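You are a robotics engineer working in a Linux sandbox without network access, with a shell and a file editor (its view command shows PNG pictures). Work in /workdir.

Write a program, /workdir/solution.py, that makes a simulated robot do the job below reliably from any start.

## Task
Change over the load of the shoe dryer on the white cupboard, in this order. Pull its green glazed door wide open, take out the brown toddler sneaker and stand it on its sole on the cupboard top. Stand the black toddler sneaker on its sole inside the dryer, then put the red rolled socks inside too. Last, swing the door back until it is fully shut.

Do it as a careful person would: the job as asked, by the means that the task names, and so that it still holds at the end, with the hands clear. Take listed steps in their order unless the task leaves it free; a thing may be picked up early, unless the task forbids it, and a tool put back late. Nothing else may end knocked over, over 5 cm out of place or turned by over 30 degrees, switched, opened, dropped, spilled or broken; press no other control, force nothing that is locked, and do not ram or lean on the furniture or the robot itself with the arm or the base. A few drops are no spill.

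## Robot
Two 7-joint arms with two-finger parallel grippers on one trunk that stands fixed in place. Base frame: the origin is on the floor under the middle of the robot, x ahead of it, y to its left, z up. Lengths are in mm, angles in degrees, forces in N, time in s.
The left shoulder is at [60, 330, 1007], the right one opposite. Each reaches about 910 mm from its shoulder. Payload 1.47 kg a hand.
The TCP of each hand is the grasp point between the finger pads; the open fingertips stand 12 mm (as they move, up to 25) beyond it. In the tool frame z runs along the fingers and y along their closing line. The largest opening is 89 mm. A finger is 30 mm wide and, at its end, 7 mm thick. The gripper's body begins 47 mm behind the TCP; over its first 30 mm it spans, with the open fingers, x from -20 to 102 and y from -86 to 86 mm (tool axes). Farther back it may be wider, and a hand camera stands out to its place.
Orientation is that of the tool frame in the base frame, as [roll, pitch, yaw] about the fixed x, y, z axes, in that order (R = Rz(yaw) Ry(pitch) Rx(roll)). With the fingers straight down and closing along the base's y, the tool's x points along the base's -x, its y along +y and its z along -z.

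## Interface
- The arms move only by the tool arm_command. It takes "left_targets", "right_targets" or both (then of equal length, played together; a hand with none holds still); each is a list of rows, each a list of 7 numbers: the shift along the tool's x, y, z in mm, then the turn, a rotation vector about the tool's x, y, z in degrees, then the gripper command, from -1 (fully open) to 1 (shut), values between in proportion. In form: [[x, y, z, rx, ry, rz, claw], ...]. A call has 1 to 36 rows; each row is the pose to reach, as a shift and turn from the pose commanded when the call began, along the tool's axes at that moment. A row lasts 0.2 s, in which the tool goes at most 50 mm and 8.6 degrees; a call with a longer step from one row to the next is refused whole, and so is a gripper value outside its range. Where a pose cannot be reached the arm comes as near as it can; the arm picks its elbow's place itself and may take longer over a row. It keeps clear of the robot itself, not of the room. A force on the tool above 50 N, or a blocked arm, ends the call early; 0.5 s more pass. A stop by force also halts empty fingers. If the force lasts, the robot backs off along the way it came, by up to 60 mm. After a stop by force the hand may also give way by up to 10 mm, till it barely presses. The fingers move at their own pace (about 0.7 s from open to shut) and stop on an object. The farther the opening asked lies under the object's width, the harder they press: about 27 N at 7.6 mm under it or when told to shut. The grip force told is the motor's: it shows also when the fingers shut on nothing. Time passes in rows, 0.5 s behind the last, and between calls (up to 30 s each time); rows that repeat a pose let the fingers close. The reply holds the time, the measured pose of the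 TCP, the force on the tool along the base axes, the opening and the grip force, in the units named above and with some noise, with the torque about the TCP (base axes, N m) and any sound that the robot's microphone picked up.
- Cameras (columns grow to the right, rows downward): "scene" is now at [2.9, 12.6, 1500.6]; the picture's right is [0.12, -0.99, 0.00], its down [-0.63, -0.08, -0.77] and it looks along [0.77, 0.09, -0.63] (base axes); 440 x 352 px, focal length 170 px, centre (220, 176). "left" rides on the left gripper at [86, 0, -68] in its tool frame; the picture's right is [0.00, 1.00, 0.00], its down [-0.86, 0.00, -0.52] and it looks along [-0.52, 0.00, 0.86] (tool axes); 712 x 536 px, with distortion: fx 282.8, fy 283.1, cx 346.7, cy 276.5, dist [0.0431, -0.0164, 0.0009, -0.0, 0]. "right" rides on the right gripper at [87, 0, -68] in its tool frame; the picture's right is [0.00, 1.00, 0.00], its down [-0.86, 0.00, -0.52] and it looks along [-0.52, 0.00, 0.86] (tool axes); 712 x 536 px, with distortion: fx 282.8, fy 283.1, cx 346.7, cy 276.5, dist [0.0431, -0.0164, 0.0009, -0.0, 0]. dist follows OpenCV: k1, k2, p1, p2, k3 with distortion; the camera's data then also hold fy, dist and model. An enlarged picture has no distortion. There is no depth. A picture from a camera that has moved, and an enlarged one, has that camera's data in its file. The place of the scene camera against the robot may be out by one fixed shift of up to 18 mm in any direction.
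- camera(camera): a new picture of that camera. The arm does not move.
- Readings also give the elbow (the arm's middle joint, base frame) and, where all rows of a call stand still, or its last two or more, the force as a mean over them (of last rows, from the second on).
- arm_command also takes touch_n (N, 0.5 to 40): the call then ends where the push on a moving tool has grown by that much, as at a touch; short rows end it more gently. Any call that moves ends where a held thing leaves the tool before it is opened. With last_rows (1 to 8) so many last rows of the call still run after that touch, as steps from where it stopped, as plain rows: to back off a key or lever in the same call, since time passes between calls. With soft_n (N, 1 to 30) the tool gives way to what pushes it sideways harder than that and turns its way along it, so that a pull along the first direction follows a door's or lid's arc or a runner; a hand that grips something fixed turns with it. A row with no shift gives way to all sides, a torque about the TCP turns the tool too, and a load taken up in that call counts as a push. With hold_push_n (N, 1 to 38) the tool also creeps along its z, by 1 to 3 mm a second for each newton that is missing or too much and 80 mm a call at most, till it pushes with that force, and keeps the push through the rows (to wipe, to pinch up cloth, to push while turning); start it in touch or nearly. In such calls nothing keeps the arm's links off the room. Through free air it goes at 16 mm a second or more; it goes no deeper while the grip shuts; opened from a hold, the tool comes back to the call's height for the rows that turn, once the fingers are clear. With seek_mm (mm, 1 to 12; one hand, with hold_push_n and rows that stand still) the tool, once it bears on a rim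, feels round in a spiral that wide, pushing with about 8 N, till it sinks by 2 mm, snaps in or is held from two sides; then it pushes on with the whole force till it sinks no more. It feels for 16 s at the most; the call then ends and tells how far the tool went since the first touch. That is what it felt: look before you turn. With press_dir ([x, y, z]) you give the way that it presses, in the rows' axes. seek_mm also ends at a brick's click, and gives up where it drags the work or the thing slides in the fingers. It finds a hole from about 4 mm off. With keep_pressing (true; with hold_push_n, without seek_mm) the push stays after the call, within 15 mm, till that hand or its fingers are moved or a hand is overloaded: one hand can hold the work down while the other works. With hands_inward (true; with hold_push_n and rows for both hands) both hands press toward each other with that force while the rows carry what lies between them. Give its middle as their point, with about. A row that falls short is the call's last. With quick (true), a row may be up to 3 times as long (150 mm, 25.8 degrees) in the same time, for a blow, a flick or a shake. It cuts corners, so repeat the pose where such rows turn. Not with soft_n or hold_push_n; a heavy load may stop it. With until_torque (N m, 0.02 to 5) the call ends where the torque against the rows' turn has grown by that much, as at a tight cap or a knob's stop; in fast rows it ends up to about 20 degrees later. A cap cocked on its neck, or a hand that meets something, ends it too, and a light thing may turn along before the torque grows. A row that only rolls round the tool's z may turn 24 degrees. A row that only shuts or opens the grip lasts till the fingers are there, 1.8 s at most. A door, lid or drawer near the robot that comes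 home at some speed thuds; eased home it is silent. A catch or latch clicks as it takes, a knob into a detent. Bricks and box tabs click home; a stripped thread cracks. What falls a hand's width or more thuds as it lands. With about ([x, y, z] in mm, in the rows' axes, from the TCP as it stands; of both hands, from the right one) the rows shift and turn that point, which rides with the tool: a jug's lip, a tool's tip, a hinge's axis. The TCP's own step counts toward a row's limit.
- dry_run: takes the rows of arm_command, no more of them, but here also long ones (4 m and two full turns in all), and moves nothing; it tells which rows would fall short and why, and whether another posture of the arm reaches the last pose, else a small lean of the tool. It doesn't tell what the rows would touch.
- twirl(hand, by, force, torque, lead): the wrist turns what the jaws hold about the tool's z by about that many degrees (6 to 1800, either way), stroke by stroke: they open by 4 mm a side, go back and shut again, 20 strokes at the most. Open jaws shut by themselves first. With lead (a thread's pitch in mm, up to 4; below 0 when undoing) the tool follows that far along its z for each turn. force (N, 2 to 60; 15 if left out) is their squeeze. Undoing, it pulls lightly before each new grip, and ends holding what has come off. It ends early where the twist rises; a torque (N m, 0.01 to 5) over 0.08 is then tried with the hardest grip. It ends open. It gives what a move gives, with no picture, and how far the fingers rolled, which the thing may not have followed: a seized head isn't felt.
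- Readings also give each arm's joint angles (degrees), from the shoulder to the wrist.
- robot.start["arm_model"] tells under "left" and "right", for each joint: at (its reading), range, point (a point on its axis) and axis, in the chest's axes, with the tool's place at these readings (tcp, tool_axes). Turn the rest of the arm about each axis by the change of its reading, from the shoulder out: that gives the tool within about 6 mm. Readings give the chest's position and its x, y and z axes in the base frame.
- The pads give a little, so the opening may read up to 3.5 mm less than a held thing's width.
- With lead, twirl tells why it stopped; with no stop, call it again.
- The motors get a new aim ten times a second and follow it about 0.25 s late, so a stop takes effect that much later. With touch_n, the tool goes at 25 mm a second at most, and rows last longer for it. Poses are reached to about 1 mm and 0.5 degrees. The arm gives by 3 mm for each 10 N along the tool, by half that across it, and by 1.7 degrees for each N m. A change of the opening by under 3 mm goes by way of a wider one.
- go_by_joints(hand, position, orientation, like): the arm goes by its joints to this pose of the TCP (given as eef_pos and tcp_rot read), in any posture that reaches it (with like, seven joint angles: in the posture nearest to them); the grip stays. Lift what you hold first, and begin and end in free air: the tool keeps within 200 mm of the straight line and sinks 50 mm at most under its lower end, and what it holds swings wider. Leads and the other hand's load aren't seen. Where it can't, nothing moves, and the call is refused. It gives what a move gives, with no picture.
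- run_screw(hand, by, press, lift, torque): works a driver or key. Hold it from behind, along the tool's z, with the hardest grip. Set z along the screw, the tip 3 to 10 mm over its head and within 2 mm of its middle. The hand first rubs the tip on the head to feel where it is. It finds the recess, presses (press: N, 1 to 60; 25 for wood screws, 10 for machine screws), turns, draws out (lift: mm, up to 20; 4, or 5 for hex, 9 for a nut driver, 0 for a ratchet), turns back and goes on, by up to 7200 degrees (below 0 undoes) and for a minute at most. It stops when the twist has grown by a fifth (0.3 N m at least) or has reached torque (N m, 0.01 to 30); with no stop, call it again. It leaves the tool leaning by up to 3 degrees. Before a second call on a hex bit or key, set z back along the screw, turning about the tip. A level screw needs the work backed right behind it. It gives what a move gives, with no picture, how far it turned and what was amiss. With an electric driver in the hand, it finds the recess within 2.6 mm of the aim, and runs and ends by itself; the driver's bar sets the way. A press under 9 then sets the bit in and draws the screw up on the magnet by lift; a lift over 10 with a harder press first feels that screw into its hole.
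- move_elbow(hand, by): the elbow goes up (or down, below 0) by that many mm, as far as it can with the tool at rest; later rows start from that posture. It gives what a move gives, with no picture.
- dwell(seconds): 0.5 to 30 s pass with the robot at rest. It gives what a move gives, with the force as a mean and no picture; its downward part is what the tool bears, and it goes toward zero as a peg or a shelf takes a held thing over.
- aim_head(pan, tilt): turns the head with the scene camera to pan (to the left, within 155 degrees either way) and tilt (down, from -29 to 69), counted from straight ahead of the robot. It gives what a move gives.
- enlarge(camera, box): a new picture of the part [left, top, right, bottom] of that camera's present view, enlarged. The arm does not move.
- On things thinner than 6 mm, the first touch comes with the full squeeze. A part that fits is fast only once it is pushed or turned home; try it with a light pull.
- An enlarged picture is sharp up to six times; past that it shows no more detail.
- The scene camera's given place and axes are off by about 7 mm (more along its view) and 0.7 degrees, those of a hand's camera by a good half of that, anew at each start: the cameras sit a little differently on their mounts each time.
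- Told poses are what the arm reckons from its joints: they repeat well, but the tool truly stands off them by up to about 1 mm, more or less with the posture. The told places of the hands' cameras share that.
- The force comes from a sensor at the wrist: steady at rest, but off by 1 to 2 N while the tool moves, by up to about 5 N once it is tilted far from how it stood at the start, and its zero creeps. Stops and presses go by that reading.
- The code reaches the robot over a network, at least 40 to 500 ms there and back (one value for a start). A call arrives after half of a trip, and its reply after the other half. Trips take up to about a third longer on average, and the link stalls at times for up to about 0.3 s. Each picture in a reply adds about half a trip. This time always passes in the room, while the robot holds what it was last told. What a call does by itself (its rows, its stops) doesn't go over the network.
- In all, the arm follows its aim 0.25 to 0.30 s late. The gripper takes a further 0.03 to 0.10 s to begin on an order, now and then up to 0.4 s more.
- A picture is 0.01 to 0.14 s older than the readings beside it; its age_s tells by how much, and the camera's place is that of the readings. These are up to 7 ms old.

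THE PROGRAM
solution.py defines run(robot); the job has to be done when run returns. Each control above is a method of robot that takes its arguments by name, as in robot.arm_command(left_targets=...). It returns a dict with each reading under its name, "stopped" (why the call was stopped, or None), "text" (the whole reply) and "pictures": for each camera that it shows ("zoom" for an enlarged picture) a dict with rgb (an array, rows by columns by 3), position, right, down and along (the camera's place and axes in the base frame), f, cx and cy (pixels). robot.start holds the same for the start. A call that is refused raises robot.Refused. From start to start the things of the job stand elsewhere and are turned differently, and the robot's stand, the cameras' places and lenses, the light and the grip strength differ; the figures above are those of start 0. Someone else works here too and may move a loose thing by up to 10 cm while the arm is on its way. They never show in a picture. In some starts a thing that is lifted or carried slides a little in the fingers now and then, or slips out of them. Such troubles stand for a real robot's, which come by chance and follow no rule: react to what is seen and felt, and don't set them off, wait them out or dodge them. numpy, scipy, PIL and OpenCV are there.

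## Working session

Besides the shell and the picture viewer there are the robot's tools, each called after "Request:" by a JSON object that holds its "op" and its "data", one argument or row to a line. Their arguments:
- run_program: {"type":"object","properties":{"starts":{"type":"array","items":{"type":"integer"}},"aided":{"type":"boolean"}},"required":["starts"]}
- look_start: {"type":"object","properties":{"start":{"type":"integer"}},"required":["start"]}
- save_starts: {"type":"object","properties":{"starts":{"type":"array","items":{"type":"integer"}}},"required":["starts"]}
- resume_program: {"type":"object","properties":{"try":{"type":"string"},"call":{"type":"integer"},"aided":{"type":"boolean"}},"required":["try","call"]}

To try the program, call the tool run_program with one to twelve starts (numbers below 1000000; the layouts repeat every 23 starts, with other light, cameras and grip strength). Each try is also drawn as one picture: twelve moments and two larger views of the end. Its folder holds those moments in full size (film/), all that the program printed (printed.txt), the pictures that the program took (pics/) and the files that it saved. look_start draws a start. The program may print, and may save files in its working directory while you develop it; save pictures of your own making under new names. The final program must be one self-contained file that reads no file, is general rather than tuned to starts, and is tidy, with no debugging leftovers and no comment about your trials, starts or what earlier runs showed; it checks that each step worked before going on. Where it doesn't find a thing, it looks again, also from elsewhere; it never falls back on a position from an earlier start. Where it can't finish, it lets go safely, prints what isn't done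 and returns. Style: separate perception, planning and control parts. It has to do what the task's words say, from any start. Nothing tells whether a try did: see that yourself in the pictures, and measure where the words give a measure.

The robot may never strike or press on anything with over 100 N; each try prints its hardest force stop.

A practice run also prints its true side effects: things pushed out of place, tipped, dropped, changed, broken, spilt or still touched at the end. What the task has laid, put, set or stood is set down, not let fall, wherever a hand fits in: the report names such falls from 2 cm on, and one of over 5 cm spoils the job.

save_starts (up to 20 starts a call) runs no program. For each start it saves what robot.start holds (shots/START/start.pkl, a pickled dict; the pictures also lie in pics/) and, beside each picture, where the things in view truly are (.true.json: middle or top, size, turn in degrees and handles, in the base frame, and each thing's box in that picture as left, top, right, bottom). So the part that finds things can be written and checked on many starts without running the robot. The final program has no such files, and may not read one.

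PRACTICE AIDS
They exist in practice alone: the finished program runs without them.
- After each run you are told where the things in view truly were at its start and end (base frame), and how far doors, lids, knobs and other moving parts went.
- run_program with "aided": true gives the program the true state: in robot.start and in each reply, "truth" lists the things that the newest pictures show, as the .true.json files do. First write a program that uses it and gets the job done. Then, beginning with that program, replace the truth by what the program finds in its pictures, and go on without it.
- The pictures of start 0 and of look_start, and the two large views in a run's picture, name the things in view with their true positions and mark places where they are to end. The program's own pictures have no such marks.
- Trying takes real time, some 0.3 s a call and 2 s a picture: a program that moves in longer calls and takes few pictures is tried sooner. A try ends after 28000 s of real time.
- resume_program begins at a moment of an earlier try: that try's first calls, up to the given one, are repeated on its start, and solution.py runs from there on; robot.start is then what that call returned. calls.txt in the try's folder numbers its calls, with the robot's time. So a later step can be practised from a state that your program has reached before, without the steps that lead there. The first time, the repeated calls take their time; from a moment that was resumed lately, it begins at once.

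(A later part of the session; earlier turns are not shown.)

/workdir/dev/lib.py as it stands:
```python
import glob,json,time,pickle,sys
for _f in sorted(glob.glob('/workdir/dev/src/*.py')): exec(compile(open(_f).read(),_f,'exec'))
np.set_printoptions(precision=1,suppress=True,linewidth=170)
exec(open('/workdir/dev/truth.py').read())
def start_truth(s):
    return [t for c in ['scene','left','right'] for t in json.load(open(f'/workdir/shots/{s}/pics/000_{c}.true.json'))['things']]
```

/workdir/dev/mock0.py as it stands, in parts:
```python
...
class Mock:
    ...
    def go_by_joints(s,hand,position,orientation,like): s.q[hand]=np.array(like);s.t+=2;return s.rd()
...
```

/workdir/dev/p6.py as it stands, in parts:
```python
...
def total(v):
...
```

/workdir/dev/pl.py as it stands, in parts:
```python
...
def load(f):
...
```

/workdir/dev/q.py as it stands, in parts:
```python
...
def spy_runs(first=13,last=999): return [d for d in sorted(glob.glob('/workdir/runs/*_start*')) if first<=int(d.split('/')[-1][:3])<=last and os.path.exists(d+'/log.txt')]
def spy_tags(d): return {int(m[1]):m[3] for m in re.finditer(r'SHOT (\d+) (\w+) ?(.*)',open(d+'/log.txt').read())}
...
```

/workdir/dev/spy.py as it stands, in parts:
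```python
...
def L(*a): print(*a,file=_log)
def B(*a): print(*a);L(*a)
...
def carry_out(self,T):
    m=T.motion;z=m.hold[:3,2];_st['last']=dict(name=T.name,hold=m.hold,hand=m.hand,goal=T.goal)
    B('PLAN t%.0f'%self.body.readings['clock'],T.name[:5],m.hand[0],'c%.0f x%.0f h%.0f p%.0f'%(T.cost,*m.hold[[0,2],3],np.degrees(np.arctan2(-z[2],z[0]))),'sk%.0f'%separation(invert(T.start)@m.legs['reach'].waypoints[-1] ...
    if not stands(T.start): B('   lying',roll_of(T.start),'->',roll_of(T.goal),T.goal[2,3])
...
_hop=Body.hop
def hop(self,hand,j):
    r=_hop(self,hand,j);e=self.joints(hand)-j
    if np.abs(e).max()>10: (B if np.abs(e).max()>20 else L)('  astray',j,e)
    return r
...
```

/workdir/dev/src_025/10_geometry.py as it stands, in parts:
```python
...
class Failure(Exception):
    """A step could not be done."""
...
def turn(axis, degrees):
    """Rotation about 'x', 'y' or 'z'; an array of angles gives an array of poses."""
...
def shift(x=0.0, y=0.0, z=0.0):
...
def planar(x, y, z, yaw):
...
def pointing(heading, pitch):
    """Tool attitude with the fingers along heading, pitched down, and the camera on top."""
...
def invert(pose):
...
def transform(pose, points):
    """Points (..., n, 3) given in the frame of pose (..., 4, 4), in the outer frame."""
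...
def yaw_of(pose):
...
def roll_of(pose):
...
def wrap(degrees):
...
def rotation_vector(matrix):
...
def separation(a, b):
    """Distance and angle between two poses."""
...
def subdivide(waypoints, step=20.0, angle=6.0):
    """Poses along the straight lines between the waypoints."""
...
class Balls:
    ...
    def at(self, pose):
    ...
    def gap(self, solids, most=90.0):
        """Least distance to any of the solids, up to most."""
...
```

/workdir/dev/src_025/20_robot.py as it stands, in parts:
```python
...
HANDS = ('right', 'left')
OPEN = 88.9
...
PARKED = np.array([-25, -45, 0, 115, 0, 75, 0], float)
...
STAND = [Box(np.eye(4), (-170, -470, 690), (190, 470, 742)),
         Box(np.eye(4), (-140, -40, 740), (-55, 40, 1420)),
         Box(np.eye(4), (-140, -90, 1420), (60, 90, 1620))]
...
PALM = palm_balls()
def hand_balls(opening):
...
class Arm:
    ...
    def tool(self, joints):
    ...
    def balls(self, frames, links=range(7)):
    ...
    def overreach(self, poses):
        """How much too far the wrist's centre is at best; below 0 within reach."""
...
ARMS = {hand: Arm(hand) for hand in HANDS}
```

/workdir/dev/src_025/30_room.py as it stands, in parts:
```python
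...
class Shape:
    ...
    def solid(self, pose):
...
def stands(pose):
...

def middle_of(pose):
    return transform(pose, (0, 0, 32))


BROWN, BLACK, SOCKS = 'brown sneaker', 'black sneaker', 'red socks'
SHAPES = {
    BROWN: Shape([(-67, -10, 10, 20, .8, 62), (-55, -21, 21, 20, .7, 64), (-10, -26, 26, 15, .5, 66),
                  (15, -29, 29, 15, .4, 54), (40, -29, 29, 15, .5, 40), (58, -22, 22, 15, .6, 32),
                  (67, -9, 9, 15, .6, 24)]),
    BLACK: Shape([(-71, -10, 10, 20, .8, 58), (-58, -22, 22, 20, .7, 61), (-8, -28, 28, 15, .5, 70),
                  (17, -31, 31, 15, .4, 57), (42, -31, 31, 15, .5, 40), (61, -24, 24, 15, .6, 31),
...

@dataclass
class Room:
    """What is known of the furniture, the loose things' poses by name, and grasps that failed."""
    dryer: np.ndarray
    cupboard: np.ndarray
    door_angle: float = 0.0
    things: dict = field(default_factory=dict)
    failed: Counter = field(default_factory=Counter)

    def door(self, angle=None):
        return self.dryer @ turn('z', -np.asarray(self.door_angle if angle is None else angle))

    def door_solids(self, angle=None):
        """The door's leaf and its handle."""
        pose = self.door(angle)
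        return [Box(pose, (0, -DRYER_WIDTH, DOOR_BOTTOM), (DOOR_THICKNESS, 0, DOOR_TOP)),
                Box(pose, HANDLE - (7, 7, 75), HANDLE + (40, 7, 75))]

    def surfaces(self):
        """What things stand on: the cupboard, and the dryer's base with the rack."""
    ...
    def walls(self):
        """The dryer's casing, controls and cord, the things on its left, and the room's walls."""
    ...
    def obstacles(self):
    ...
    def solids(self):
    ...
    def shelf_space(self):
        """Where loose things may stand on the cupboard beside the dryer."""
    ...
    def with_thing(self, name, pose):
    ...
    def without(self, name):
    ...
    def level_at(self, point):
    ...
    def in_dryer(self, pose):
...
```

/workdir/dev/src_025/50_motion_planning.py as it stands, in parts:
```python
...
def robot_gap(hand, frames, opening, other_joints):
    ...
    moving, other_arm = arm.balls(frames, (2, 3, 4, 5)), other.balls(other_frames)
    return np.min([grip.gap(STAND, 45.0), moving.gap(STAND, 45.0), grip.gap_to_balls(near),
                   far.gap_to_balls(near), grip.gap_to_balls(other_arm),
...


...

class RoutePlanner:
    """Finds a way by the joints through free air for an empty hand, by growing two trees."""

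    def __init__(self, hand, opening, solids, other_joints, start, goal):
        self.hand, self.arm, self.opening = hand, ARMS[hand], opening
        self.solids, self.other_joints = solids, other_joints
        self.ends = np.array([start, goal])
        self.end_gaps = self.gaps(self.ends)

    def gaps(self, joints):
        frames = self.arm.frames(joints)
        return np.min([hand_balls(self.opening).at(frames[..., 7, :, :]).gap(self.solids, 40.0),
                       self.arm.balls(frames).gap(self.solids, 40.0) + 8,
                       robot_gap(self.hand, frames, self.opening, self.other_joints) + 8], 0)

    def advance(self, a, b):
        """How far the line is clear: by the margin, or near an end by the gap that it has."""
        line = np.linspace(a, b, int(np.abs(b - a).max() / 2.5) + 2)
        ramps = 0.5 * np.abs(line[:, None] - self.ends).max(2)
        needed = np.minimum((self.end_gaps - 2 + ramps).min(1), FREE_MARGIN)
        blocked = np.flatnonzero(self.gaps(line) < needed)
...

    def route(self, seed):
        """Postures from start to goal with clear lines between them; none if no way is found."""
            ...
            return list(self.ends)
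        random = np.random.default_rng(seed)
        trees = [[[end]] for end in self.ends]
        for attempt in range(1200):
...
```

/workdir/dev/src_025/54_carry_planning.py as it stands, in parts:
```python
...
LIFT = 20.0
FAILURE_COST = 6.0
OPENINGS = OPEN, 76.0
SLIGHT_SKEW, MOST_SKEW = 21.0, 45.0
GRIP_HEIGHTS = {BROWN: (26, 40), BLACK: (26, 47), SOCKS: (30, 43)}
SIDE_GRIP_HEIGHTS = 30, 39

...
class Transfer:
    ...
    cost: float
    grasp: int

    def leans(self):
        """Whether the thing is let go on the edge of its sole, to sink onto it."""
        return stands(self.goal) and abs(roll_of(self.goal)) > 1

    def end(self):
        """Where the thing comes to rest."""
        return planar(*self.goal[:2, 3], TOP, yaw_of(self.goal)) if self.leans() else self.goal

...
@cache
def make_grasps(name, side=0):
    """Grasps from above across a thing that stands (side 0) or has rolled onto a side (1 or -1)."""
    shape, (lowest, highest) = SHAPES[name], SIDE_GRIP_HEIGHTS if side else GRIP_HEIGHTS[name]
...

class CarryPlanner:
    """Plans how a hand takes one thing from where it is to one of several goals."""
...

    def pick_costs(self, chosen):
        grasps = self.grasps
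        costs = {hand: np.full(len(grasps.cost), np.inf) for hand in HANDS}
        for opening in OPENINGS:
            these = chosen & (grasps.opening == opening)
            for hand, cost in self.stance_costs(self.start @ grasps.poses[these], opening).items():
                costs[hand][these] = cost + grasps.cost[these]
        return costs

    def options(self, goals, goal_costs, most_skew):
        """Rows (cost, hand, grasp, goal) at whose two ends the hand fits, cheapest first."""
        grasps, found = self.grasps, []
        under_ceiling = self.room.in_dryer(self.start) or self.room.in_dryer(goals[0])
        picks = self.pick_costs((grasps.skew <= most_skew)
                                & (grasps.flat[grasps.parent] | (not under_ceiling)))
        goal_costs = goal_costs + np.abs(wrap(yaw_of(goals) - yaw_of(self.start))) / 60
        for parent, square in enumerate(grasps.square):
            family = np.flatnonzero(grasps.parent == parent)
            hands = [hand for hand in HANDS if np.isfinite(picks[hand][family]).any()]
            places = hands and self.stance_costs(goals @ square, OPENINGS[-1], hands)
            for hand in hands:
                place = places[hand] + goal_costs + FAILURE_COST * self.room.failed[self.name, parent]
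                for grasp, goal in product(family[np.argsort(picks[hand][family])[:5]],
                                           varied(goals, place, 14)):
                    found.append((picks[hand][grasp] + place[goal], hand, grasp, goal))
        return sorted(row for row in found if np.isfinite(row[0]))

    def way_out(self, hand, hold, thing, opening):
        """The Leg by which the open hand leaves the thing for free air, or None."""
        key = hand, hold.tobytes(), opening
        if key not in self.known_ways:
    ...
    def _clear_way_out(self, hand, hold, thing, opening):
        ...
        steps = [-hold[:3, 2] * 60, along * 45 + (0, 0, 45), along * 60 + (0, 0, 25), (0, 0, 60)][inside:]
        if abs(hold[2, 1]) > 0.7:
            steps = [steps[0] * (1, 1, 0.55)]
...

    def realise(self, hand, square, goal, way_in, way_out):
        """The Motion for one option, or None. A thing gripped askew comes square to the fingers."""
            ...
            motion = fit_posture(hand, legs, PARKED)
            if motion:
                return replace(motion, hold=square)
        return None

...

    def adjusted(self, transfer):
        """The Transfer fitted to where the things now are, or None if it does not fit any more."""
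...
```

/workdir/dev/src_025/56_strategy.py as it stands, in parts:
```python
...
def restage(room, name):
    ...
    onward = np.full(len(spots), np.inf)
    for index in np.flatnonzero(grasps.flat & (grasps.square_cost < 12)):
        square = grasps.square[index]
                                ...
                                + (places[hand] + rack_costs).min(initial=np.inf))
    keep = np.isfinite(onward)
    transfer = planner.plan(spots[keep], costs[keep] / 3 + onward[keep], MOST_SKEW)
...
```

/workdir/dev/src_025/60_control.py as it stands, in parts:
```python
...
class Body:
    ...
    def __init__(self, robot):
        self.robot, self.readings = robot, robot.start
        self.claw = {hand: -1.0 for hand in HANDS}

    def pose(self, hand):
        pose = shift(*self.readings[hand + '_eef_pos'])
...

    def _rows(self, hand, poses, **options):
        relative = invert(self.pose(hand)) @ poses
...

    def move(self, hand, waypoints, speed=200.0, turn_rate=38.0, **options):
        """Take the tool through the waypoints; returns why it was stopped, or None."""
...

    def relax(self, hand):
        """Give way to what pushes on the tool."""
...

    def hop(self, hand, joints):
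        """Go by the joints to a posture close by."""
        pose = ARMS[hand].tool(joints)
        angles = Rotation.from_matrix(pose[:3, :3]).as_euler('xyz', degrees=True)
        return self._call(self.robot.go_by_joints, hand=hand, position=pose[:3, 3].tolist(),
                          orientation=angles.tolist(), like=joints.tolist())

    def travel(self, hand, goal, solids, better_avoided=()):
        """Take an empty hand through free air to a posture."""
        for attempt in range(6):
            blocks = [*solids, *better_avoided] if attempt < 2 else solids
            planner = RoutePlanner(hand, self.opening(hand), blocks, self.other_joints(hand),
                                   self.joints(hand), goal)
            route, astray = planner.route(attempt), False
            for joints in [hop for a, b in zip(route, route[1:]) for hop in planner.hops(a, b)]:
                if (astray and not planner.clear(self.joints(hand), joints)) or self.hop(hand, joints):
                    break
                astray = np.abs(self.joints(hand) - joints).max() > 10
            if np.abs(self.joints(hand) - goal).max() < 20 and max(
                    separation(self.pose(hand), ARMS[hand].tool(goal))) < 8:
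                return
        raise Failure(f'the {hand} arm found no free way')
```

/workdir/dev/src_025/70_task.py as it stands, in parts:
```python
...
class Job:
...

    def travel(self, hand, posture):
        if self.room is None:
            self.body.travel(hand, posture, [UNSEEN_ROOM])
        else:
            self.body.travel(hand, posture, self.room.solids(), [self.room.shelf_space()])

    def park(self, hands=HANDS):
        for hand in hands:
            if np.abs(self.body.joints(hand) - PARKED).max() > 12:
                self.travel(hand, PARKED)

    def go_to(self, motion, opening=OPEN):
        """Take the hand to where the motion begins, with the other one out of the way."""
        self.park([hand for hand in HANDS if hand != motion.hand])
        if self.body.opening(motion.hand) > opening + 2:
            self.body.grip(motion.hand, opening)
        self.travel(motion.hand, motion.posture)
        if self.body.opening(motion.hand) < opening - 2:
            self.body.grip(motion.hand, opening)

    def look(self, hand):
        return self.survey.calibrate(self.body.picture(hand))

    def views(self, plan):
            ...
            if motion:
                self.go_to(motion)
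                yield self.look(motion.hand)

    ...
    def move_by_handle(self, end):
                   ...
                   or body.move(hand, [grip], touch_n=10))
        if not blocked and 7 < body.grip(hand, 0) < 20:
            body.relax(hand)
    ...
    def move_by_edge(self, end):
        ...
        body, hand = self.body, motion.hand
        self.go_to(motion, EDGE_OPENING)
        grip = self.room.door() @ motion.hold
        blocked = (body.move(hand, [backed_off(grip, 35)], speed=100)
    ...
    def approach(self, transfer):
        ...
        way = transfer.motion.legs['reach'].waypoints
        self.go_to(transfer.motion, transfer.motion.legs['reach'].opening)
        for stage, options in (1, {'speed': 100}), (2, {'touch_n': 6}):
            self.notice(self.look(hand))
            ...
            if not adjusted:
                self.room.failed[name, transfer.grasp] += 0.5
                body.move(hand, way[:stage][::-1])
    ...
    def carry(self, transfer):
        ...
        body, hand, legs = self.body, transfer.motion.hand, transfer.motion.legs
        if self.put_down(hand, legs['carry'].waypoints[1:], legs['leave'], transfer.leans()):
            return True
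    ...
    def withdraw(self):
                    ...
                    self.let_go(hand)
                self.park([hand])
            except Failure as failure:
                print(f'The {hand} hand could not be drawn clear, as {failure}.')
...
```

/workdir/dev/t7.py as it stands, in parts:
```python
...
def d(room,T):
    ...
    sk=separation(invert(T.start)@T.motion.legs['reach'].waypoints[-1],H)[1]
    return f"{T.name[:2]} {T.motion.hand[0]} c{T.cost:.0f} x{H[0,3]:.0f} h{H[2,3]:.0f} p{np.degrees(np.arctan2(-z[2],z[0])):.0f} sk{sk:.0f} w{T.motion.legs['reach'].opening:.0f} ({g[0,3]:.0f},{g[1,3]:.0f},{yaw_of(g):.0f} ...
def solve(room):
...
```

```bash
cd /workdir/dev && cat > e8.py <<'EOF'
from sub import *
# gentle closing
cut('src/60_control.py','    def _rows(self','    def move(','''    def _rows(self, hand, poses, claws=None, **options):
        relative = invert(self.pose(hand)) @ poses
        claws = np.full(len(poses), self.claw[hand]) if claws is None else claws
        rows = np.c_[relative[:, :3, 3], rotation_vector(relative), claws]
        return self._call(self.robot.arm_command, **{hand + '_targets': rows.tolist()}, **options)

''')
sub('src/60_control.py','''    def relax(self''','''    def squeeze(self, hand):
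        """Shut the fingers slowly on what is between them, and return its width."""
        claws = np.linspace(self.claw[hand], 1, int(self.opening(hand) / 7) + 2)[1:]
        self.claw[hand] = 1.0
        self._rows(hand, np.tile(self.pose(hand), (len(claws), 1, 1)), claws)
        return self.opening(hand)

    def relax(self''')
sub('src/70_task.py','body.grip(hand, 0)','body.squeeze(hand)')
# travel
cut('src/60_control.py','    def hop(self',None,'''    def hop(self, hand, joints):
        """Go by the joints to a posture close by; tells whether the robot did so without a stop."""
        pose = ARMS[hand].tool(joints)
        angles = Rotation.from_matrix(pose[:3, :3]).as_euler('xyz', degrees=True)
        try:
            self.readings = self.robot.go_by_joints(hand=hand, position=pose[:3, 3].tolist(),
                                                    orientation=angles.tolist(), like=joints.tolist())
        except self.robot.Refused:
            return False
        return not self.readings['stopped']

    def travel(self, hand, goal, solids, better_avoided=()):
        """Take an empty hand through free air to a posture; tells whether it got there."""
        shunned = []
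        for attempt in range(6):
            blocks = [*solids, *better_avoided] if attempt < 2 else solids
            planner = RoutePlanner(hand, self.opening(hand), blocks, self.other_joints(hand),
                                   self.joints(hand), goal, shunned)
            route, astray = planner.route(self.random), False
            for joints in [hop for a, b in zip(route, route[1:]) for hop in planner.hops(a, b)]:
                if astray and not planner.clear(self.joints(hand), joints):
                    break
                if not self.hop(hand, joints):
                    shunned.append(joints)
                    break
                astray = np.abs(self.joints(hand) - joints).max() > 10
            if np.abs(self.joints(hand) - goal).max() < 20 and max(
                    separation(self.pose(hand), ARMS[hand].tool(goal))) < 8:
                return True
        return False
''')
sub('src/60_control.py',"""        self.claw = {hand: -1.0 for hand in HANDS}
""","""        self.claw = {hand: -1.0 for hand in HANDS}
        self.random = np.random.default_rng(0)
""")
cut('src/50_motion_planning.py','class RoutePlanner','    def advance','''class RoutePlanner:
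    """Finds a way by the joints through free air for an empty hand, by growing two trees.

    It keeps away from the shunned postures as from an obstacle.
    """

    def __init__(self, hand, opening, solids, other_joints, start, goal, shunned):
        self.hand, self.arm, self.opening = hand, ARMS[hand], opening
        self.solids, self.other_joints, self.shunned = solids, other_joints, shunned
        self.ends = np.array([start, goal])
        self.end_gaps = self.gaps(self.ends)

    def gaps(self, joints):
        frames = self.arm.frames(joints)
        return np.min([hand_balls(self.opening).at(frames[..., 7, :, :]).gap(self.solids, 40.0),
                       self.arm.balls(frames).gap(self.solids, 40.0) + 8,
                       robot_gap(self.hand, frames, self.opening, self.other_joints) - 20,
                       *(np.abs(joints - posture).max(-1) for posture in self.shunned)], 0)

''')
sub('src/50_motion_planning.py',"def route(self, seed):","def route(self, random):")
sub('src/50_motion_planning.py',"        random = np.random.default_rng(seed)\n","")
sub('src/50_motion_planning.py',"grip.gap(STAND, 45.0), moving.gap(STAND, 45.0)","grip.gap(STAND, 60.0), moving.gap(STAND, 60.0)")
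EOF
python3 e8.py; cat > s3.py <<'EOF'
exec(open('/workdir/dev/q.py').read())
# robot gaps at the postures at which pictures were taken
G=[]
for d in spy_runs(14):
    for n in spy_tags(d):
        st=pickle.load(open(f'{d}/shot{n:02d}.pkl','rb'))['state']
        for h,o in (HANDS,HANDS[::-1]):
            j=np.array(st[h+'_joint angles'])
            if np.abs(j-PARKED).max()>15: G.append(robot_gap(h,ARMS[h].frames(j)[None],OPEN,np.array(st[o+'_joint angles']))[0])
print(np.sort(G)[:40],len(G),robot_gap('right',ARMS['right'].frames(PARKED)[None],OPEN,PARKED))
EOF
python3 s3.py
```

```text
[41.9 42.7 43.8 44.  44.3 44.3 44.3 44.8 45.9 47.3 52.7 54.7 56.4 56.6 56.8 57.3 57.6 57.9 58.  58.5 59.1 59.3 59.5 59.6 59.9 60.  60.  60.  60.  60.  60.  60.  60.
 60.  60.  60.  60.  60.  60.  60. ] 794 [60.]
```

```bash
cd /workdir/dev && cat > e8.py <<'EOF'
from sub import *
T='src/70_task.py'
cut(T,'    def travel(self','    def look(self','''    def travel(self, hand, posture):
        if self.room is None:
            return self.body.travel(hand, posture, [UNSEEN_ROOM])
        return self.body.travel(hand, posture, self.room.solids(), [self.room.shelf_space()])

    def park(self, hands=HANDS):
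        for hand in hands:
            if np.abs(self.body.joints(hand) - PARKED).max() > 12 and not self.travel(hand, PARKED):
                raise Failure(f'the {hand} arm found no free way')

    def go_to(self, motion, opening=OPEN):
        """Take the hand to where the motion begins, with the other one parked; tells whether it got there."""
        self.park([hand for hand in HANDS if hand != motion.hand])
        if self.body.opening(motion.hand) > opening + 2:
            self.body.grip(motion.hand, opening)
        if not self.travel(motion.hand, motion.posture):
            return False
        if self.body.opening(motion.hand) < opening - 2:
            self.body.grip(motion.hand, opening)
        return True

''')
sub(T,'''            if motion:
                self.go_to(motion)
                yield''','''            if motion and self.go_to(motion):
                yield''')
sub(T,'''            self.travel(hand, PARKED)
        dryer =''','''            self.park([hand])
        dryer =''')
sub(T,'''        self.go_to(motion)
        picture =''','''        if not self.go_to(motion):
            return
        picture =''')
sub(T,'''        self.go_to(motion, EDGE_OPENING)
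''','''        if not self.go_to(motion, EDGE_OPENING):
            return
''')
sub(T,'''        self.go_to(transfer.motion, transfer.motion.legs['reach'].opening)
''','''        if not self.go_to(transfer.motion, transfer.motion.legs['reach'].opening):
            self.room.failed[name, transfer.grasp] += 2
            return None
''')
C='src/54_carry_planning.py'
cut(C,'@dataclass\nclass Grasps','@dataclass\nclass Transfer','''@dataclass
class Grasps:
    """Poses of the tool in a thing's frame: holds, and the picks that lead to them.

    A pick is turned or shifted against its parent hold; the closing fingers bring the thing round.
    The holds of one site differ in their roll. The flat ones fit under the dryer's ceiling.
    """
    holds: np.ndarray
    hold_cost: np.ndarray
    site: np.ndarray
    flat: np.ndarray
    picks: np.ndarray
    parent: np.ndarray
    opening: np.ndarray
    skew: np.ndarray
    cost: np.ndarray


''')
sub(C,"    grasp: int\n","    site: int\n")
sub(T,"transfer.grasp","transfer.site")
sub(C,'''        """Whether the thing is let go on the edge of its sole, to sink onto it."""
        return stands(self.goal) and abs(roll_of(self.goal)) > 1

    def end(self):''','''        return leans(self.goal)

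    def end(self):''')
sub(C,'''    def leans(self):
        return leans(self.goal)

''','')
sub(C,"if self.leans() else","if leans(self.goal) else")
sub(T,"transfer.leans()","leans(transfer.goal)")
sub('src/30_room.py','''def middle_of(''','''def leans(pose):
    """Whether a thing in that pose is on the edge of its sole, so that it sinks onto the sole."""
    return stands(pose) and abs(roll_of(pose)) > 1


def middle_of(''')
cut(C,'@cache\ndef make_grasps','class CarryPlanner','''def grip_sites(name, side):
    """Rows (x, y, height, attitude, cost) of level grasps from above across a resting thing."""
    shape, (lowest, highest) = SHAPES[name], SIDE_GRIP_HEIGHTS if side else GRIP_HEIGHTS[name]
    body = [shape.solid(shape.resting(90 * side))]
    places = (-17, 0, 15, 30) if side else (-34, -17, 0, 15, 30)
    for heading, pitch, x in product((0, 180), (20, 33, 45, 58, 72, 90, 110), places):
        attitude = pointing(heading, pitch)
        top, y = np.interp(x, shape.sections[:, 0], shape.sections[:, 5]), 0
        if side:
            gripped = np.interp(x + np.array((-15, 0, 15)), shape.sections[:, 0], shape.sections[:, 5])
            top, y = shape.width, side * (shape.height - gripped.max()) / 2
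        heights = [height for height in np.arange(lowest, min(highest, top - 12), 4)
                   if PALM.at(shift(x, y, height) @ attitude).gap(body) > 5]
        if heights and abs(x) <= shape.length / 2 - 25:
            cost = (x / 11) ** 2 + (heights[0] - lowest) / 3 + max(0, 40 - pitch) / 8
            rolls = [roll for roll in (0, 12, -12, 24, -24) if heights[0] + abs(roll) / 2 < highest + 4]
            yield (x, y, heights[0]), heading, pitch, rolls[:3] if side else rolls, cost


@cache
def make_grasps(name, side=0):
    """The Grasps of a thing that stands (side 0) or has rolled onto a side (1 or -1)."""
    resting, holds, picks = SHAPES[name].resting(90 * side), [], []
    for site, (point, heading, pitch, rolls, cost) in enumerate(grip_sites(name, side)):
        for roll in rolls:
            centre, attitude = shift(*point) @ shift(z=abs(roll) / 2), turn('x', roll) @ pointing(heading, pitch)
            for yaw, (opening, aside) in product((0, 10, -10, 20, -20, 30, -30), STRADDLES):
                picks.append((centre @ turn('z', yaw) @ shift(y=aside) @ attitude, len(holds), opening,
                              np.hypot(yaw, 1.3 * roll), (yaw / 9) ** 2 + abs(aside) / 4))
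            holds.append((centre @ attitude, cost + (roll / 7) ** 2, site, pitch <= 45))
    holds, hold_cost, site, flat = map(np.array, zip(*holds))
    picks, parent, opening, skew, cost = map(np.array, zip(*picks))
    play = np.zeros(len(picks))
    for width in OPENINGS:
        play[opening == width] = hand_balls(width).at(picks[opening == width]).gap([SHAPES[name].solid(resting)])
    cost += hold_cost[parent] + 0.1 * np.maximum(10 - play, 0) ** 2
    keep = play > 3
    return Grasps(invert(resting) @ holds, hold_cost, site, flat,
                  invert(resting) @ picks[keep], parent[keep], opening[keep], skew[keep], cost[keep])


''')
sub(C,'''"""Rows (x, y, height, attitude, cost) of level grasps from above across a resting thing."""''','''"""Rows (point, heading, pitch, rolls, cost) of grasps from above across a resting thing."""''')
sub(C,"OPENINGS = OPEN, 76.0\n","OPENINGS = OPEN, 76.0\n# An opening, and how far beside the thing's middle the fingers come down with it.\nSTRADDLES = (OPEN, 0), (OPEN, 8), (OPEN, -8), (76.0, 0)\n")
sub(C,"self.start @ grasps.poses[these]","self.start @ grasps.picks[these]")
cut(C,'    def options(self','    def way_out','''    def options(self, goals, goal_costs, most_skew):
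        """Rows (cost, hand, pick, goal) at whose two ends the hand fits, cheapest first."""
        grasps, found = self.grasps, []
        under_ceiling = self.room.in_dryer(self.start) or self.room.in_dryer(goals[0])
        picks = self.pick_costs((grasps.skew <= most_skew)
                                & (grasps.flat[grasps.parent] | (not under_ceiling)))
        goal_costs = goal_costs + np.abs(wrap(yaw_of(goals) - yaw_of(self.start))) / 60
        best = np.minimum(*picks.values())
        parents = dict.fromkeys(grasps.parent[np.argsort(best)[:np.isfinite(best).sum()]])
        for parent in islice(parents, MOST_HOLDS):
            family = np.flatnonzero(grasps.parent == parent)
            hands = [hand for hand in HANDS if np.isfinite(picks[hand][family]).any()]
            places = self.stance_costs(goals @ grasps.holds[parent], OPENINGS[-1], hands)
            for hand in hands:
                place = places[hand] + goal_costs
                for pick, goal in product(family[np.argsort(picks[hand][family])[:5]],
                                          varied(goals, place, 14)):
                    found.append((picks[hand][pick] + place[goal], hand, pick, goal))
        return sorted(row for row in found if np.isfinite(row[0]))

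''')
cut(C,'    def pick_costs(self','    def options','''    def pick_costs(self, chosen):
        """For each hand, the costs of all picks; those that are not chosen are endless."""
        grasps = self.grasps
        failures = np.array([self.room.failed[self.name, site] for site in grasps.site])
        own = grasps.cost + FAILURE_COST * failures[grasps.parent]
        costs = {hand: np.full(len(own), np.inf) for hand in HANDS}
        for opening in OPENINGS:
            these = chosen & (grasps.opening == opening)
            for hand, cost in self.stance_costs(self.start @ grasps.picks[these], opening).items():
                costs[hand][these] = cost + own[these]
        return costs

''')
sub(C,"FAILURE_COST = 6.0\n","FAILURE_COST = 6.0\nMOST_HOLDS = 60\n")
sub(C,"if abs(hold[2, 1]) > 0.7:","if leans(thing):")
cut(C,'    def realise(self','    def adjusted','''    def realise(self, hand, hold, goal, way_in, way_out):
        """The Motion for one option, or None."""
        routes = self.routes(way_in.waypoints[0] @ invert(hold), goal)
        for route in islice((r for r in routes if self.route_clear(hand, r, hold)), 2):
            legs = {'reach': replace(way_in, waypoints=way_in.waypoints[::-1]),
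                    'carry': replace(way_in, waypoints=[pose @ hold for pose in route]),
                    'leave': way_out}
            motion = fit_posture(hand, legs, PARKED)
            if motion:
                return replace(motion, hold=hold)
        return None

    def plan(self, goals, goal_costs, most_skew):
        """The best Transfer found, or None."""
        grasps, found, tried = self.grasps, [], Counter()
        options = self.options(goals, goal_costs, most_skew) if len(goals) else []
        for cost, hand, pick, index in options:
            if len(found) == 3 or tried.total() >= 60 or (found and cost > found[0].cost):
                break
            parent, goal = grasps.parent[pick], goals[index]
            hold, site = grasps.holds[parent], grasps.site[parent]
            keys = (hand, 'site', site), (hand, 'goal', index)
            if any(tried[key] >= 3 for key in keys):
                continue
            way_in = self.way_out(hand, self.start @ grasps.picks[pick], self.start, grasps.opening[pick])
            way_out = way_in and (self.way_out(hand, goal @ hold, goal, OPENINGS[0])
                                  or self.way_out(hand, goal @ hold, goal, OPENINGS[1]))
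            if way_out:
                tried.update(keys)
                motion = self.realise(hand, hold, goal, way_in, way_out)
                if motion:
                    found.append(Transfer(self.name, self.start, goal, motion, cost + motion.cost / 2, site))
        return cheapest(found)

''')
S='src/56_strategy.py'
cut(S,'    for index in np.flatnonzero(grasps.flat','    keep = np.isfinite','''    level = np.abs(grasps.holds[:, 2, 1]) < 0.01
    for index in np.flatnonzero(grasps.flat & level & (grasps.hold_cost < 12)):
        hold = grasps.holds[index]
        picks = planner.stance_costs(spots @ hold, OPEN)
        places = planner.stance_costs(rack @ hold, OPEN)
        for hand in HANDS:
            detour = heading_costs(hand, spots @ hold)
            onward = np.minimum(onward, grasps.hold_cost[index] + picks[hand] + detour
                                + (places[hand] + rack_costs).min(initial=np.inf))
''')
sub('spy.py',"'sk%.0f'%separation(invert(T.start)@m.legs['reach'].waypoints[-1],m.hold)[1]","'sk%.0f r%.0f a%.0f'%(*separation(invert(T.start)@m.legs['reach'].waypoints[-1],m.hold)[::-1][:1],np.degrees(np.arcsin(m.legs['reach'].waypoints[-1][2,1])),separation(invert(T.start)@m.legs['reach'].waypoints[-1],m.hold)[0])")
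sub('spy.py',"    r=_hop(self,hand,j);e=self.joints(hand)-j\n","    r=_hop(self,hand,j);e=self.joints(hand)-j;R=self.readings\n    L(R['clock'],hand[0],'J',R[hand+'_eef_pos'],'F',R[hand+'_force'])\n    if not r: B('  HOP FAILED',R['clock'],j,ARMS[hand].tool(j)[:3,3],R['stopped'])\n")
sub('t7.py',"sk{sk:.0f} w","sk{sk:.0f} r{np.degrees(np.arcsin(H[2,1])):.0f} a{separation(invert(T.start)@T.motion.legs['reach'].waypoints[-1],H)[0]:.0f} w")
EOF
python3 e8.py; export OMP_NUM_THREADS=1 OPENBLAS_NUM_THREADS=1; (python3 t7.py 0 1 2 3 4 5 6 7 8 9 10 11 > o1.txt 2>&1 &  python3 t7.py 12 13 14 15 16 17 18 19 20 21 22 > o2.txt 2>&1; wait); cat o1.txt o2.txt
```

```text
0 br r c25 x15 h26 p147 sk10 r0 a0 w89 (313,-578,-153) | bl r c30 x30 h26 p135 sk10 r0 a0 w89 (122,-120,-165) | re r c11 x-17 h30 p33 sk0 r0 a0 w89 (94,-260,-0) 9
1 br r c19 x0 h36 p148 sk0 r12 a0 w89 (141,-482,-157) | bl r c35 x-34 h44 p44 sk10 r12 a0 w89 (108,-140,45) | re r c12 x15 h30 p135 sk0 r0 a0 w89 (79,-280,180) 14
2 br r c17 x15 h26 p147 sk0 r0 a0 w89 (153,-492,180) | bl r c24 x-17 h46 p45 sk0 r0 a0 w89 (122,-120,15) | re r c24 x15 h36 p136 sk10 r12 a0 w89 (94,-280,180) 11
3 br r c14 x0 h30 p147 sk0 r0 a0 w89 (234,-502,175) | bl r c27 x-17 h46 p45 sk0 r0 a0 w76 (122,-160,-0) | re r c8 x-17 h30 p45 sk0 r0 a0 w89 (94,-280,-0) 6
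4 br r c15 x15 h32 p148 sk0 r-12 a0 w89 (45,-470,-169) | bl r c13 x15 h26 p135 sk0 r0 a0 w89 (122,-140,180) | re r c18 x15 h36 p136 sk10 r-12 a0 w89 (101,-280,165) 6
5 br r c20 x15 h26 p147 sk0 r0 a0 w89 (286,-587,-120) | bl r c25 x-17 h46 p45 sk0 r0 a0 w89 (122,-160,15) | re r c12 x-17 h30 p33 sk0 r0 a0 w89 (94,-280,0) 4
6 br r c25 x0 h30 p147 sk0 r0 a0 w89 (248,-492,180) | bl r c21 x-17 h46 p45 sk0 r0 a0 w76 (107,-140,15) | re r c13 x15 h30 p135 sk0 r0 a0 w89 (101,-260,-165) 4
7 br l c13 x15 h26 p147 sk0 r0 a0 w89 (39,-473,180) | bl r c29 x15 h26 p135 sk0 r0 a0 w76 (102,-240,-150) | re r c33 x-17 h30 p33 sk10 r0 a0 w89 (86,-140,15) 7
8 br r c16 x15 h26 p147 sk0 r0 a0 w89 (39,-473,-165) | bl r c29 x30 h32 p90 sk10 r12 a0 w89 (210,-530,-135) | bl r c18 x15 h26 p135 sk10 r0 a0 w89 (122,-140,-165) | re r c11 x-17 h30 p45 sk0 r0 a0 w89 (94,-260,0) 13
9 br r c14 x15 h26 p147 sk0 r0 a0 w89 (259,-599,150) | bl l c11 x15 h26 p135 sk0 r0 a0 w89 (122,-140,180) | re r c14 x-17 h30 p45 sk0 r0 a0 w89 (94,-260,-0) 7
10 br r c23 x0 h30 p147 sk0 r0 a0 w89 (286,-568,-135) | bl r c35 x0 h46 p70 sk10 r-24 a8 w89 (1,-530,120) | bl l c11 x15 h26 p135 sk0 r0 a0 w89 (122,-140,180) | re r c8 x-17 h30 p45 sk0 r0 a0 w89 (94,-260,0) 9
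11 br r c9 x15 h26 p147 sk0 r0 a0 w89 (-27,-508,-160) | bl r c24 x-17 h46 p45 sk0 r0 a0 w89 (102,-120,30) | re r c11 x-17 h30 p33 sk0 r0 a0 w89 (94,-280,-0) 7
12 br r c36 x0 h36 p148 sk0 r-12 a0 w89 (286,-606,-135) | bl r c13 x0 h36 p90 sk0 r12 a0 w89 (172,-568,-165) | bl r c15 x0 h26 p135 sk0 r0 a0 w89 (122,-160,180) | re r c9 x-17 h30 p45 sk0 r0 a0 w89 (94,-280,0) 11
13 br l c45 x15 h26 p147 sk0 r0 a0 w89 (57,-612,123) | bl l c33 x-34 h44 p44 sk10 r-12 a8 w89 (122,-140,0) | re r c20 x-17 h36 p108 sk10 r-12 a0 w89 (148,-531,153) | re l c17 x15 h30 p135 sk10 r0 a0 w89 (94,-260,180) 7
14 br r c18 x15 h26 p147 sk0 r0 a0 w89 (267,-587,-120) | bl r c26 x-17 h46 p45 sk10 r0 a0 w89 (122,-140,0) | re r c12 x-17 h30 p33 sk0 r0 a0 w89 (94,-260,0) 7
15 br r c50 x0 h36 p148 sk0 r12 a0 w89 (96,-530,-75) | bl r c39 x30 h26 p147 sk20 r0 a0 w89 (117,-140,-150) | re r c13 x15 h30 p135 sk0 r0 a0 w76 (94,-280,180) 12
16 br r c17 x0 h30 p147 sk0 r0 a0 w89 (272,-578,165) | bl r c22 x15 h34 p160 sk0 r0 a0 w89 (111,-160,-135) | re r c24 x15 h36 p148 sk0 r12 a0 w89 (101,-280,-165) 16
17 br r c21 x15 h26 p147 sk0 r0 a0 w89 (227,-643,-156) | bl l c18 x0 h40 p148 sk10 r-12 a0 w89 (122,-140,180) | re r c8 x15 h30 p135 sk0 r0 a0 w89 (86,-260,-165) 6
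18 br r c38 x15 h26 p147 sk10 r0 a0 w89 (58,-530,150) | bl r c27 x-17 h44 p136 sk20 r-12 a8 w89 (210,-511,165) | bl r c21 x0 h26 p135 sk0 r0 a0 w89 (107,-260,-165) | re r c28 x-17 h36 p32 sk0 r-12 a0 w89 (79,-160,0) 11
19 br r c21 x15 h26 p147 sk0 r0 a0 w89 (52,-473,-173) | bl r c32 x-17 h46 p147 sk20 r0 a0 w89 (122,-140,180) | re r c11 x15 h30 p135 sk0 r0 a0 w89 (94,-260,180) 7
20 br r c13 x15 h26 p147 sk0 r0 a0 w89 (286,-568,-135) | bl r c25 x-17 h46 p45 sk0 r0 a0 w76 (122,-120,15) | re r c12 x15 h30 p135 sk0 r0 a0 w89 (101,-240,-165) 8
21 br l c37 x15 h32 p148 sk0 r12 a0 w89 (-7,-452,163) | bl r c34 x30 h26 p147 sk20 r0 a0 w89 (102,-240,-150) | re r c8 x0 h30 p90 sk0 r0 a0 w89 (-50,-584,-32) | re l c17 x-17 h30 p45 sk0 r0 a0 w89 (94,-120,-0) 5
22 br r c27 x0 h36 p148 sk0 r-12 a0 w89 (286,-587,-135) | bl r c16 x15 h26 p135 sk10 r0 a0 w89 (122,-120,-165) | re r c10 x-17 h30 p33 sk0 r0 a0 w89 (94,-260,0) 9
```

```bash
cd /workdir/dev && cat > m1.py <<'EOF'
import sys
A=sys.argv[1:];__name__='x';exec(open('/workdir/dev/t7.py').read())
def case(k):
    rng=np.random.default_rng(k);s=k%23
    room=truth_room(start_truth(s),s);room.door_angle=105
    for n in SHAPES: room.things[n]=nudged(room.things[n],planar(*rng.normal(0,2,2),0,rng.normal(0,1.5)))
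    tag='-'
    if k>=46:
        n=[BROWN,BLACK,BLACK,SOCKS][rng.integers(4)];tag=n[:2]
        for _ in range(200):
            a=rng.uniform(0,6.28);r=rng.uniform(30,100);Q=nudged(room.things[n],planar(r*np.cos(a),r*np.sin(a),0,rng.normal(0,12)))
            pts=transform(Q,SHAPES[n].points)
            if SHAPES[n].balls.at(Q).gap(room.without(n).obstacles())>8 and all(room.level_at(p)==Q[2,3].round() for p in pts[::3]): room.things[n]=Q;break
    return room,tag
if A and A[0]!='lib':
  for k in range(int(A[0]),int(A[1]),int(A[2])):
    room,tag=case(k);t=time.time();out=solve(room)
    print(k,k%23,tag,'FAIL' if any('NONE' in o for o in out) else 'ok',' | '.join(out),round(time.time()-t),flush=True)
EOF
export OMP_NUM_THREADS=1 OPENBLAS_NUM_THREADS=1; (timeout 570 python3 m1.py 0 200 2 > o1.txt 2>&1 &  timeout 570 python3 m1.py 1 200 2 > o2.txt 2>&1; wait); cat o1.txt o2.txt | wc -l; grep -h FAIL o1.txt o2.txt
```

```text
125
64 18 bl FAIL br r c26 x15 h26 p147 sk10 r0 a0 w89 (172,-473,-150) | bl NONE | re r c8 x-17 h30 p45 sk0 r0 a0 w89 (94,-280,0) 16
72 3 bl FAIL br r c16 x15 h26 p147 sk0 r0 a0 w89 (64,-488,-140) | bl NONE | re r c8 x-17 h30 p45 sk0 r0 a0 w89 (94,-260,-0) 13
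88 19 re FAIL br r c11 x15 h26 p147 sk0 r0 a0 w89 (73,-490,-173) | bl NONE | re r c11 x15 h30 p135 sk0 r0 a0 w89 (94,-260,180) 17
```

```bash
cd /workdir/dev && cat > m2.py <<'EOF'
import sys
K=[int(a) for a in sys.argv[1:]];sys.argv[1:]=['lib'];exec(open('/workdir/dev/m1.py').read())
ims=[]
for k in K:
    room,tag=case(k)
    T=plan_steps(room,BROWN,room_for_later(room))
    im=np.full((420,420,3),255,np.uint8)
    def px(p): return np.int32(np.c_[(100-p[:,1]+room.dryer[1,3]-400)*.8,(1100-p[:,0])*.7])
    def poly(p,c): cv2.polylines(im,[cv2.convexHull(px(p))],True,c,1)
    for b in room.walls()+room.surfaces(): poly(transform(b.pose,list(product(*zip(b.low,b.high)))),(90,90,90))
    for n,c in zip(SHAPES,((0,100,200),(0,0,0),(0,0,255))):
        Q=room.things[n];poly(transform(Q,SHAPES[n].points),c);cv2.circle(im,tuple(px(transform(Q,[(50,0,0)]))[0].tolist()),3,c)
        print(k,n,Q[:3,3],yaw_of(Q).round(),'gap',SHAPES[n].balls.at(Q).gap(room.walls()).round())
    for t in T: poly(transform(t.goal,SHAPES[t.name].points),(0,200,0))
    ims.append(im)
cv2.imwrite('sheet0.png',np.hstack(ims))
EOF
python3 m2.py 64 72 88
```

```text
64 brown sneaker [731.  170.4 836. ] 178.0 gap 90.0
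64 black sneaker [ 875.8 -131.7  800. ] 129.0 gap 51.0
64 red socks [ 814.  -218.2  800. ] 5.0 gap 90.0
72 brown sneaker [719.   57.2 836. ] -174.0 gap 90.0
72 black sneaker [ 759.4 -249.9  800. ] 79.0 gap 89.0
72 red socks [ 824.1 -305.9  800. ] -3.0 gap 90.0
88 brown sneaker [725.6 -63.1 836. ] 171.0 gap 90.0
88 black sneaker [ 834.1 -382.7  800. ] -99.0 gap 47.0
88 red socks [ 748.1 -435.6  800. ] -176.0 gap 90.0
```

View /workdir/dev/sheet0.png

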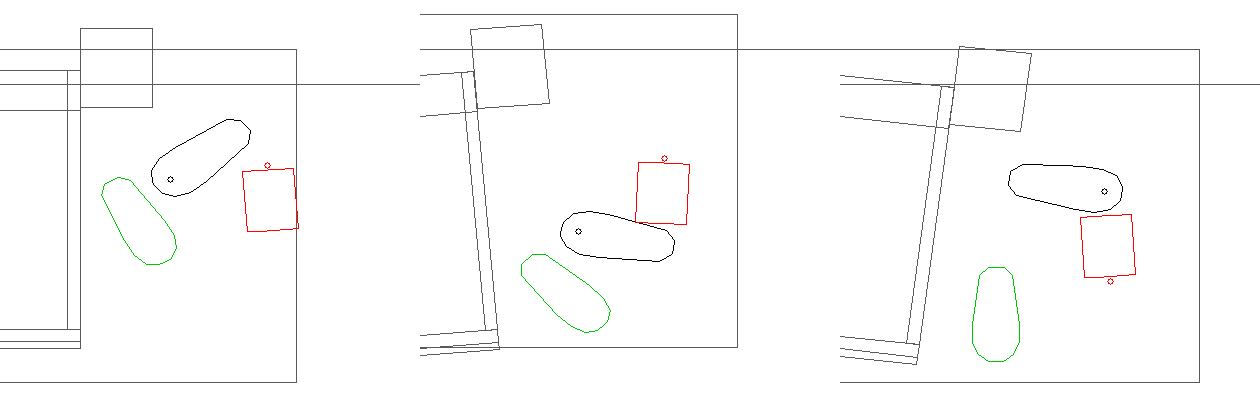

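```bash
cd /workdir/dev && cat > m3.py <<'EOF'
import sys
K=[int(a) for a in sys.argv[1:]];sys.argv[1:]=['lib'];exec(open('/workdir/dev/m1.py').read())
for k in K:
    room,tag=case(k)
    for T in plan_steps(room,BROWN,room_for_later(room)): room=room.with_thing(T.name,T.goal)
    name=BLACK
    for other in (SOCKS,BROWN):
        un=own_steps(room.without(other),name);print(k,other,'unhindered',[d(room,t) for t in un])
        aside=CarryPlanner(room,other).plan(*top_spots(room,other,[s.sweep() for s in un]),MOST_SKEW);print('   aside',aside and d(room,aside))
        if aside: print('   rest',[d(room,t) for t in own_steps(room.with_thing(other,aside.goal),name)])
    r=room.without(SOCKS).without(BROWN);print('  alone',[d(room,t) for t in own_steps(r,name)])
    t=restage(room,name);print('  restage',t and d(room,t))
    P=CarryPlanner(room,name);pc=P.pick_costs(P.grasps.skew<=45);print({h:(np.isfinite(c).sum(),c.min().round()) for h,c in pc.items()})
    t=P.plan(*top_spots(room,name),45);print('  any',t and d(room,t))
EOF
export OMP_NUM_THREADS=1 OPENBLAS_NUM_THREADS=1; python3 m3.py 64 72 88
```

```text
64 red socks unhindered ['bl r c28 x-17 h42 p124 sk10 r-24 a8 w89 (58,-568,135)', 'bl l c11 x15 h26 p135 sk0 r0 a0 w89 (122,-140,180)']
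   aside re r c26 x0 h34 p58 sk0 r0 a0 w89 (153,-606,0)
   rest []
64 brown sneaker unhindered ['bl r c30 x30 h38 p110 sk0 r-24 a8 w89 (58,-530,150)', 'bl l c11 x15 h26 p135 sk0 r0 a0 w89 (122,-140,180)']
   aside br r c20 x15 h32 p148 sk0 r12 a0 w89 (172,-473,-150)
   rest []
  alone ['bl r c26 x-17 h44 p136 sk20 r-12 a0 w89 (96,-568,135)', 'bl l c12 x15 h26 p135 sk10 r0 a0 w89 (122,-140,180)']
  restage None
{'right': (np.int64(3), np.float64(26.0)), 'left': (np.int64(0), np.float64(inf))}
  any None
72 red socks unhindered ['bl r c25 x-17 h46 p45 sk0 r0 a0 w89 (122,-140,15)']
   aside None
72 brown sneaker unhindered []
   aside br r c13 x15 h26 p90 sk10 r0 a0 w89 (43,-505,85)
   rest ['bl r c31 x30 h32 p90 sk20 r12 a0 w89 (50,-658,-5)', 'bl r c23 x-17 h46 p45 sk0 r0 a0 w76 (122,-140,-0)']
  alone ['bl r c26 x-34 h34 p33 sk0 r0 a0 w89 (122,-140,-0)']
  restage None
{'right': (np.int64(127), np.float64(10.0)), 'left': (np.int64(0), np.float64(inf))}
  any None
88 red socks unhindered ['bl r c26 x0 h40 p148 sk10 r12 a8 w89 (122,-120,-165)']
   aside None
88 brown sneaker unhindered []
   aside br r c8 x15 h26 p147 sk0 r0 a0 w76 (148,-481,-158)
   rest []
  alone ['bl r c26 x0 h40 p148 sk10 r12 a8 w89 (117,-140,-150)']
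  restage None
{'right': (np.int64(148), np.float64(12.0)), 'left': (np.int64(0), np.float64(inf))}
  any None
```

```bash
cd /workdir/dev && cat > m4.py <<'EOF'
import sys
K=[int(a) for a in sys.argv[1:]];sys.argv[1:]=['lib'];exec(open('/workdir/dev/m1.py').read())
C=Counter()
def rc(self, hand, route, hold):
    things = subdivide(route, 15)
    if ARMS[hand].overreach(things @ hold).max() > -4: C['reach']+=1;return False
    gaps = self.shape.balls.at(things).gap(self.obstacles, 30.0)
    ramp = 3.0 * np.arange(len(gaps))
    needed = np.minimum(np.minimum(gaps[0] + ramp - 6, gaps[-1] + ramp[::-1] - 6), 12)
    if not (gaps > needed).all(): C['thing@%d'%min(8,np.argmin(gaps>needed))]+=1;return False
    if not np.min(self.hand_gaps(things[2:] @ hold, self.shape.width)) > HAND_MARGIN: C['hand']+=1;return False
    C['clear']+=1;return True
CarryPlanner.route_clear=rc
_w=CarryPlanner.way_out
def w(self,hand,hold,thing,o):
    r=_w(self,hand,hold,thing,o);C['way',thing is self.start,bool(r)]+=1;return r
CarryPlanner.way_out=w
for k in K:
    room,tag=case(k)
    for T in plan_steps(room,BROWN,room_for_later(room)): room=room.with_thing(T.name,T.goal)
    for name in (BLACK,SOCKS):
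        C.clear();P=CarryPlanner(room,name);sp=top_spots(room,name);t=P.plan(*sp,45);print(k,name,len(sp[0]),len(P.options(*sp,45)),t and d(room,t),dict(C))
EOF
export OMP_NUM_THREADS=1 OPENBLAS_NUM_THREADS=1; python3 m4.py 64 72 88
```

```text
64 black sneaker 680 42 None {('way', True, True): 3, ('way', False, True): 3, 'thing@3': 6, 'clear': 6}
64 red socks 1132 4144 re r c7 x0 h30 p70 sk0 r-0 a0 w89 (39,-587,0) {('way', True, True): 3, ('way', False, True): 3, 'clear': 3}
72 black sneaker 763 1582 None {('way', True, False): 24, ('way', True, True): 30, ('way', False, True): 30, 'thing@2': 113, 'reach': 7}
72 red socks 1438 1512 None {('way', True, True): 30, ('way', False, True): 30, 'thing@1': 70, 'reach': 8, 'thing@2': 40, 'thing@3': 2}
88 black sneaker 797 1666 None {('way', True, True): 30, ('way', False, True): 30, 'thing@2': 94, 'reach': 24, ('way', True, False): 8, 'thing@3': 2}
88 red socks 1296 4004 None {('way', True, True): 30, ('way', False, True): 30, 'thing@2': 120}
```

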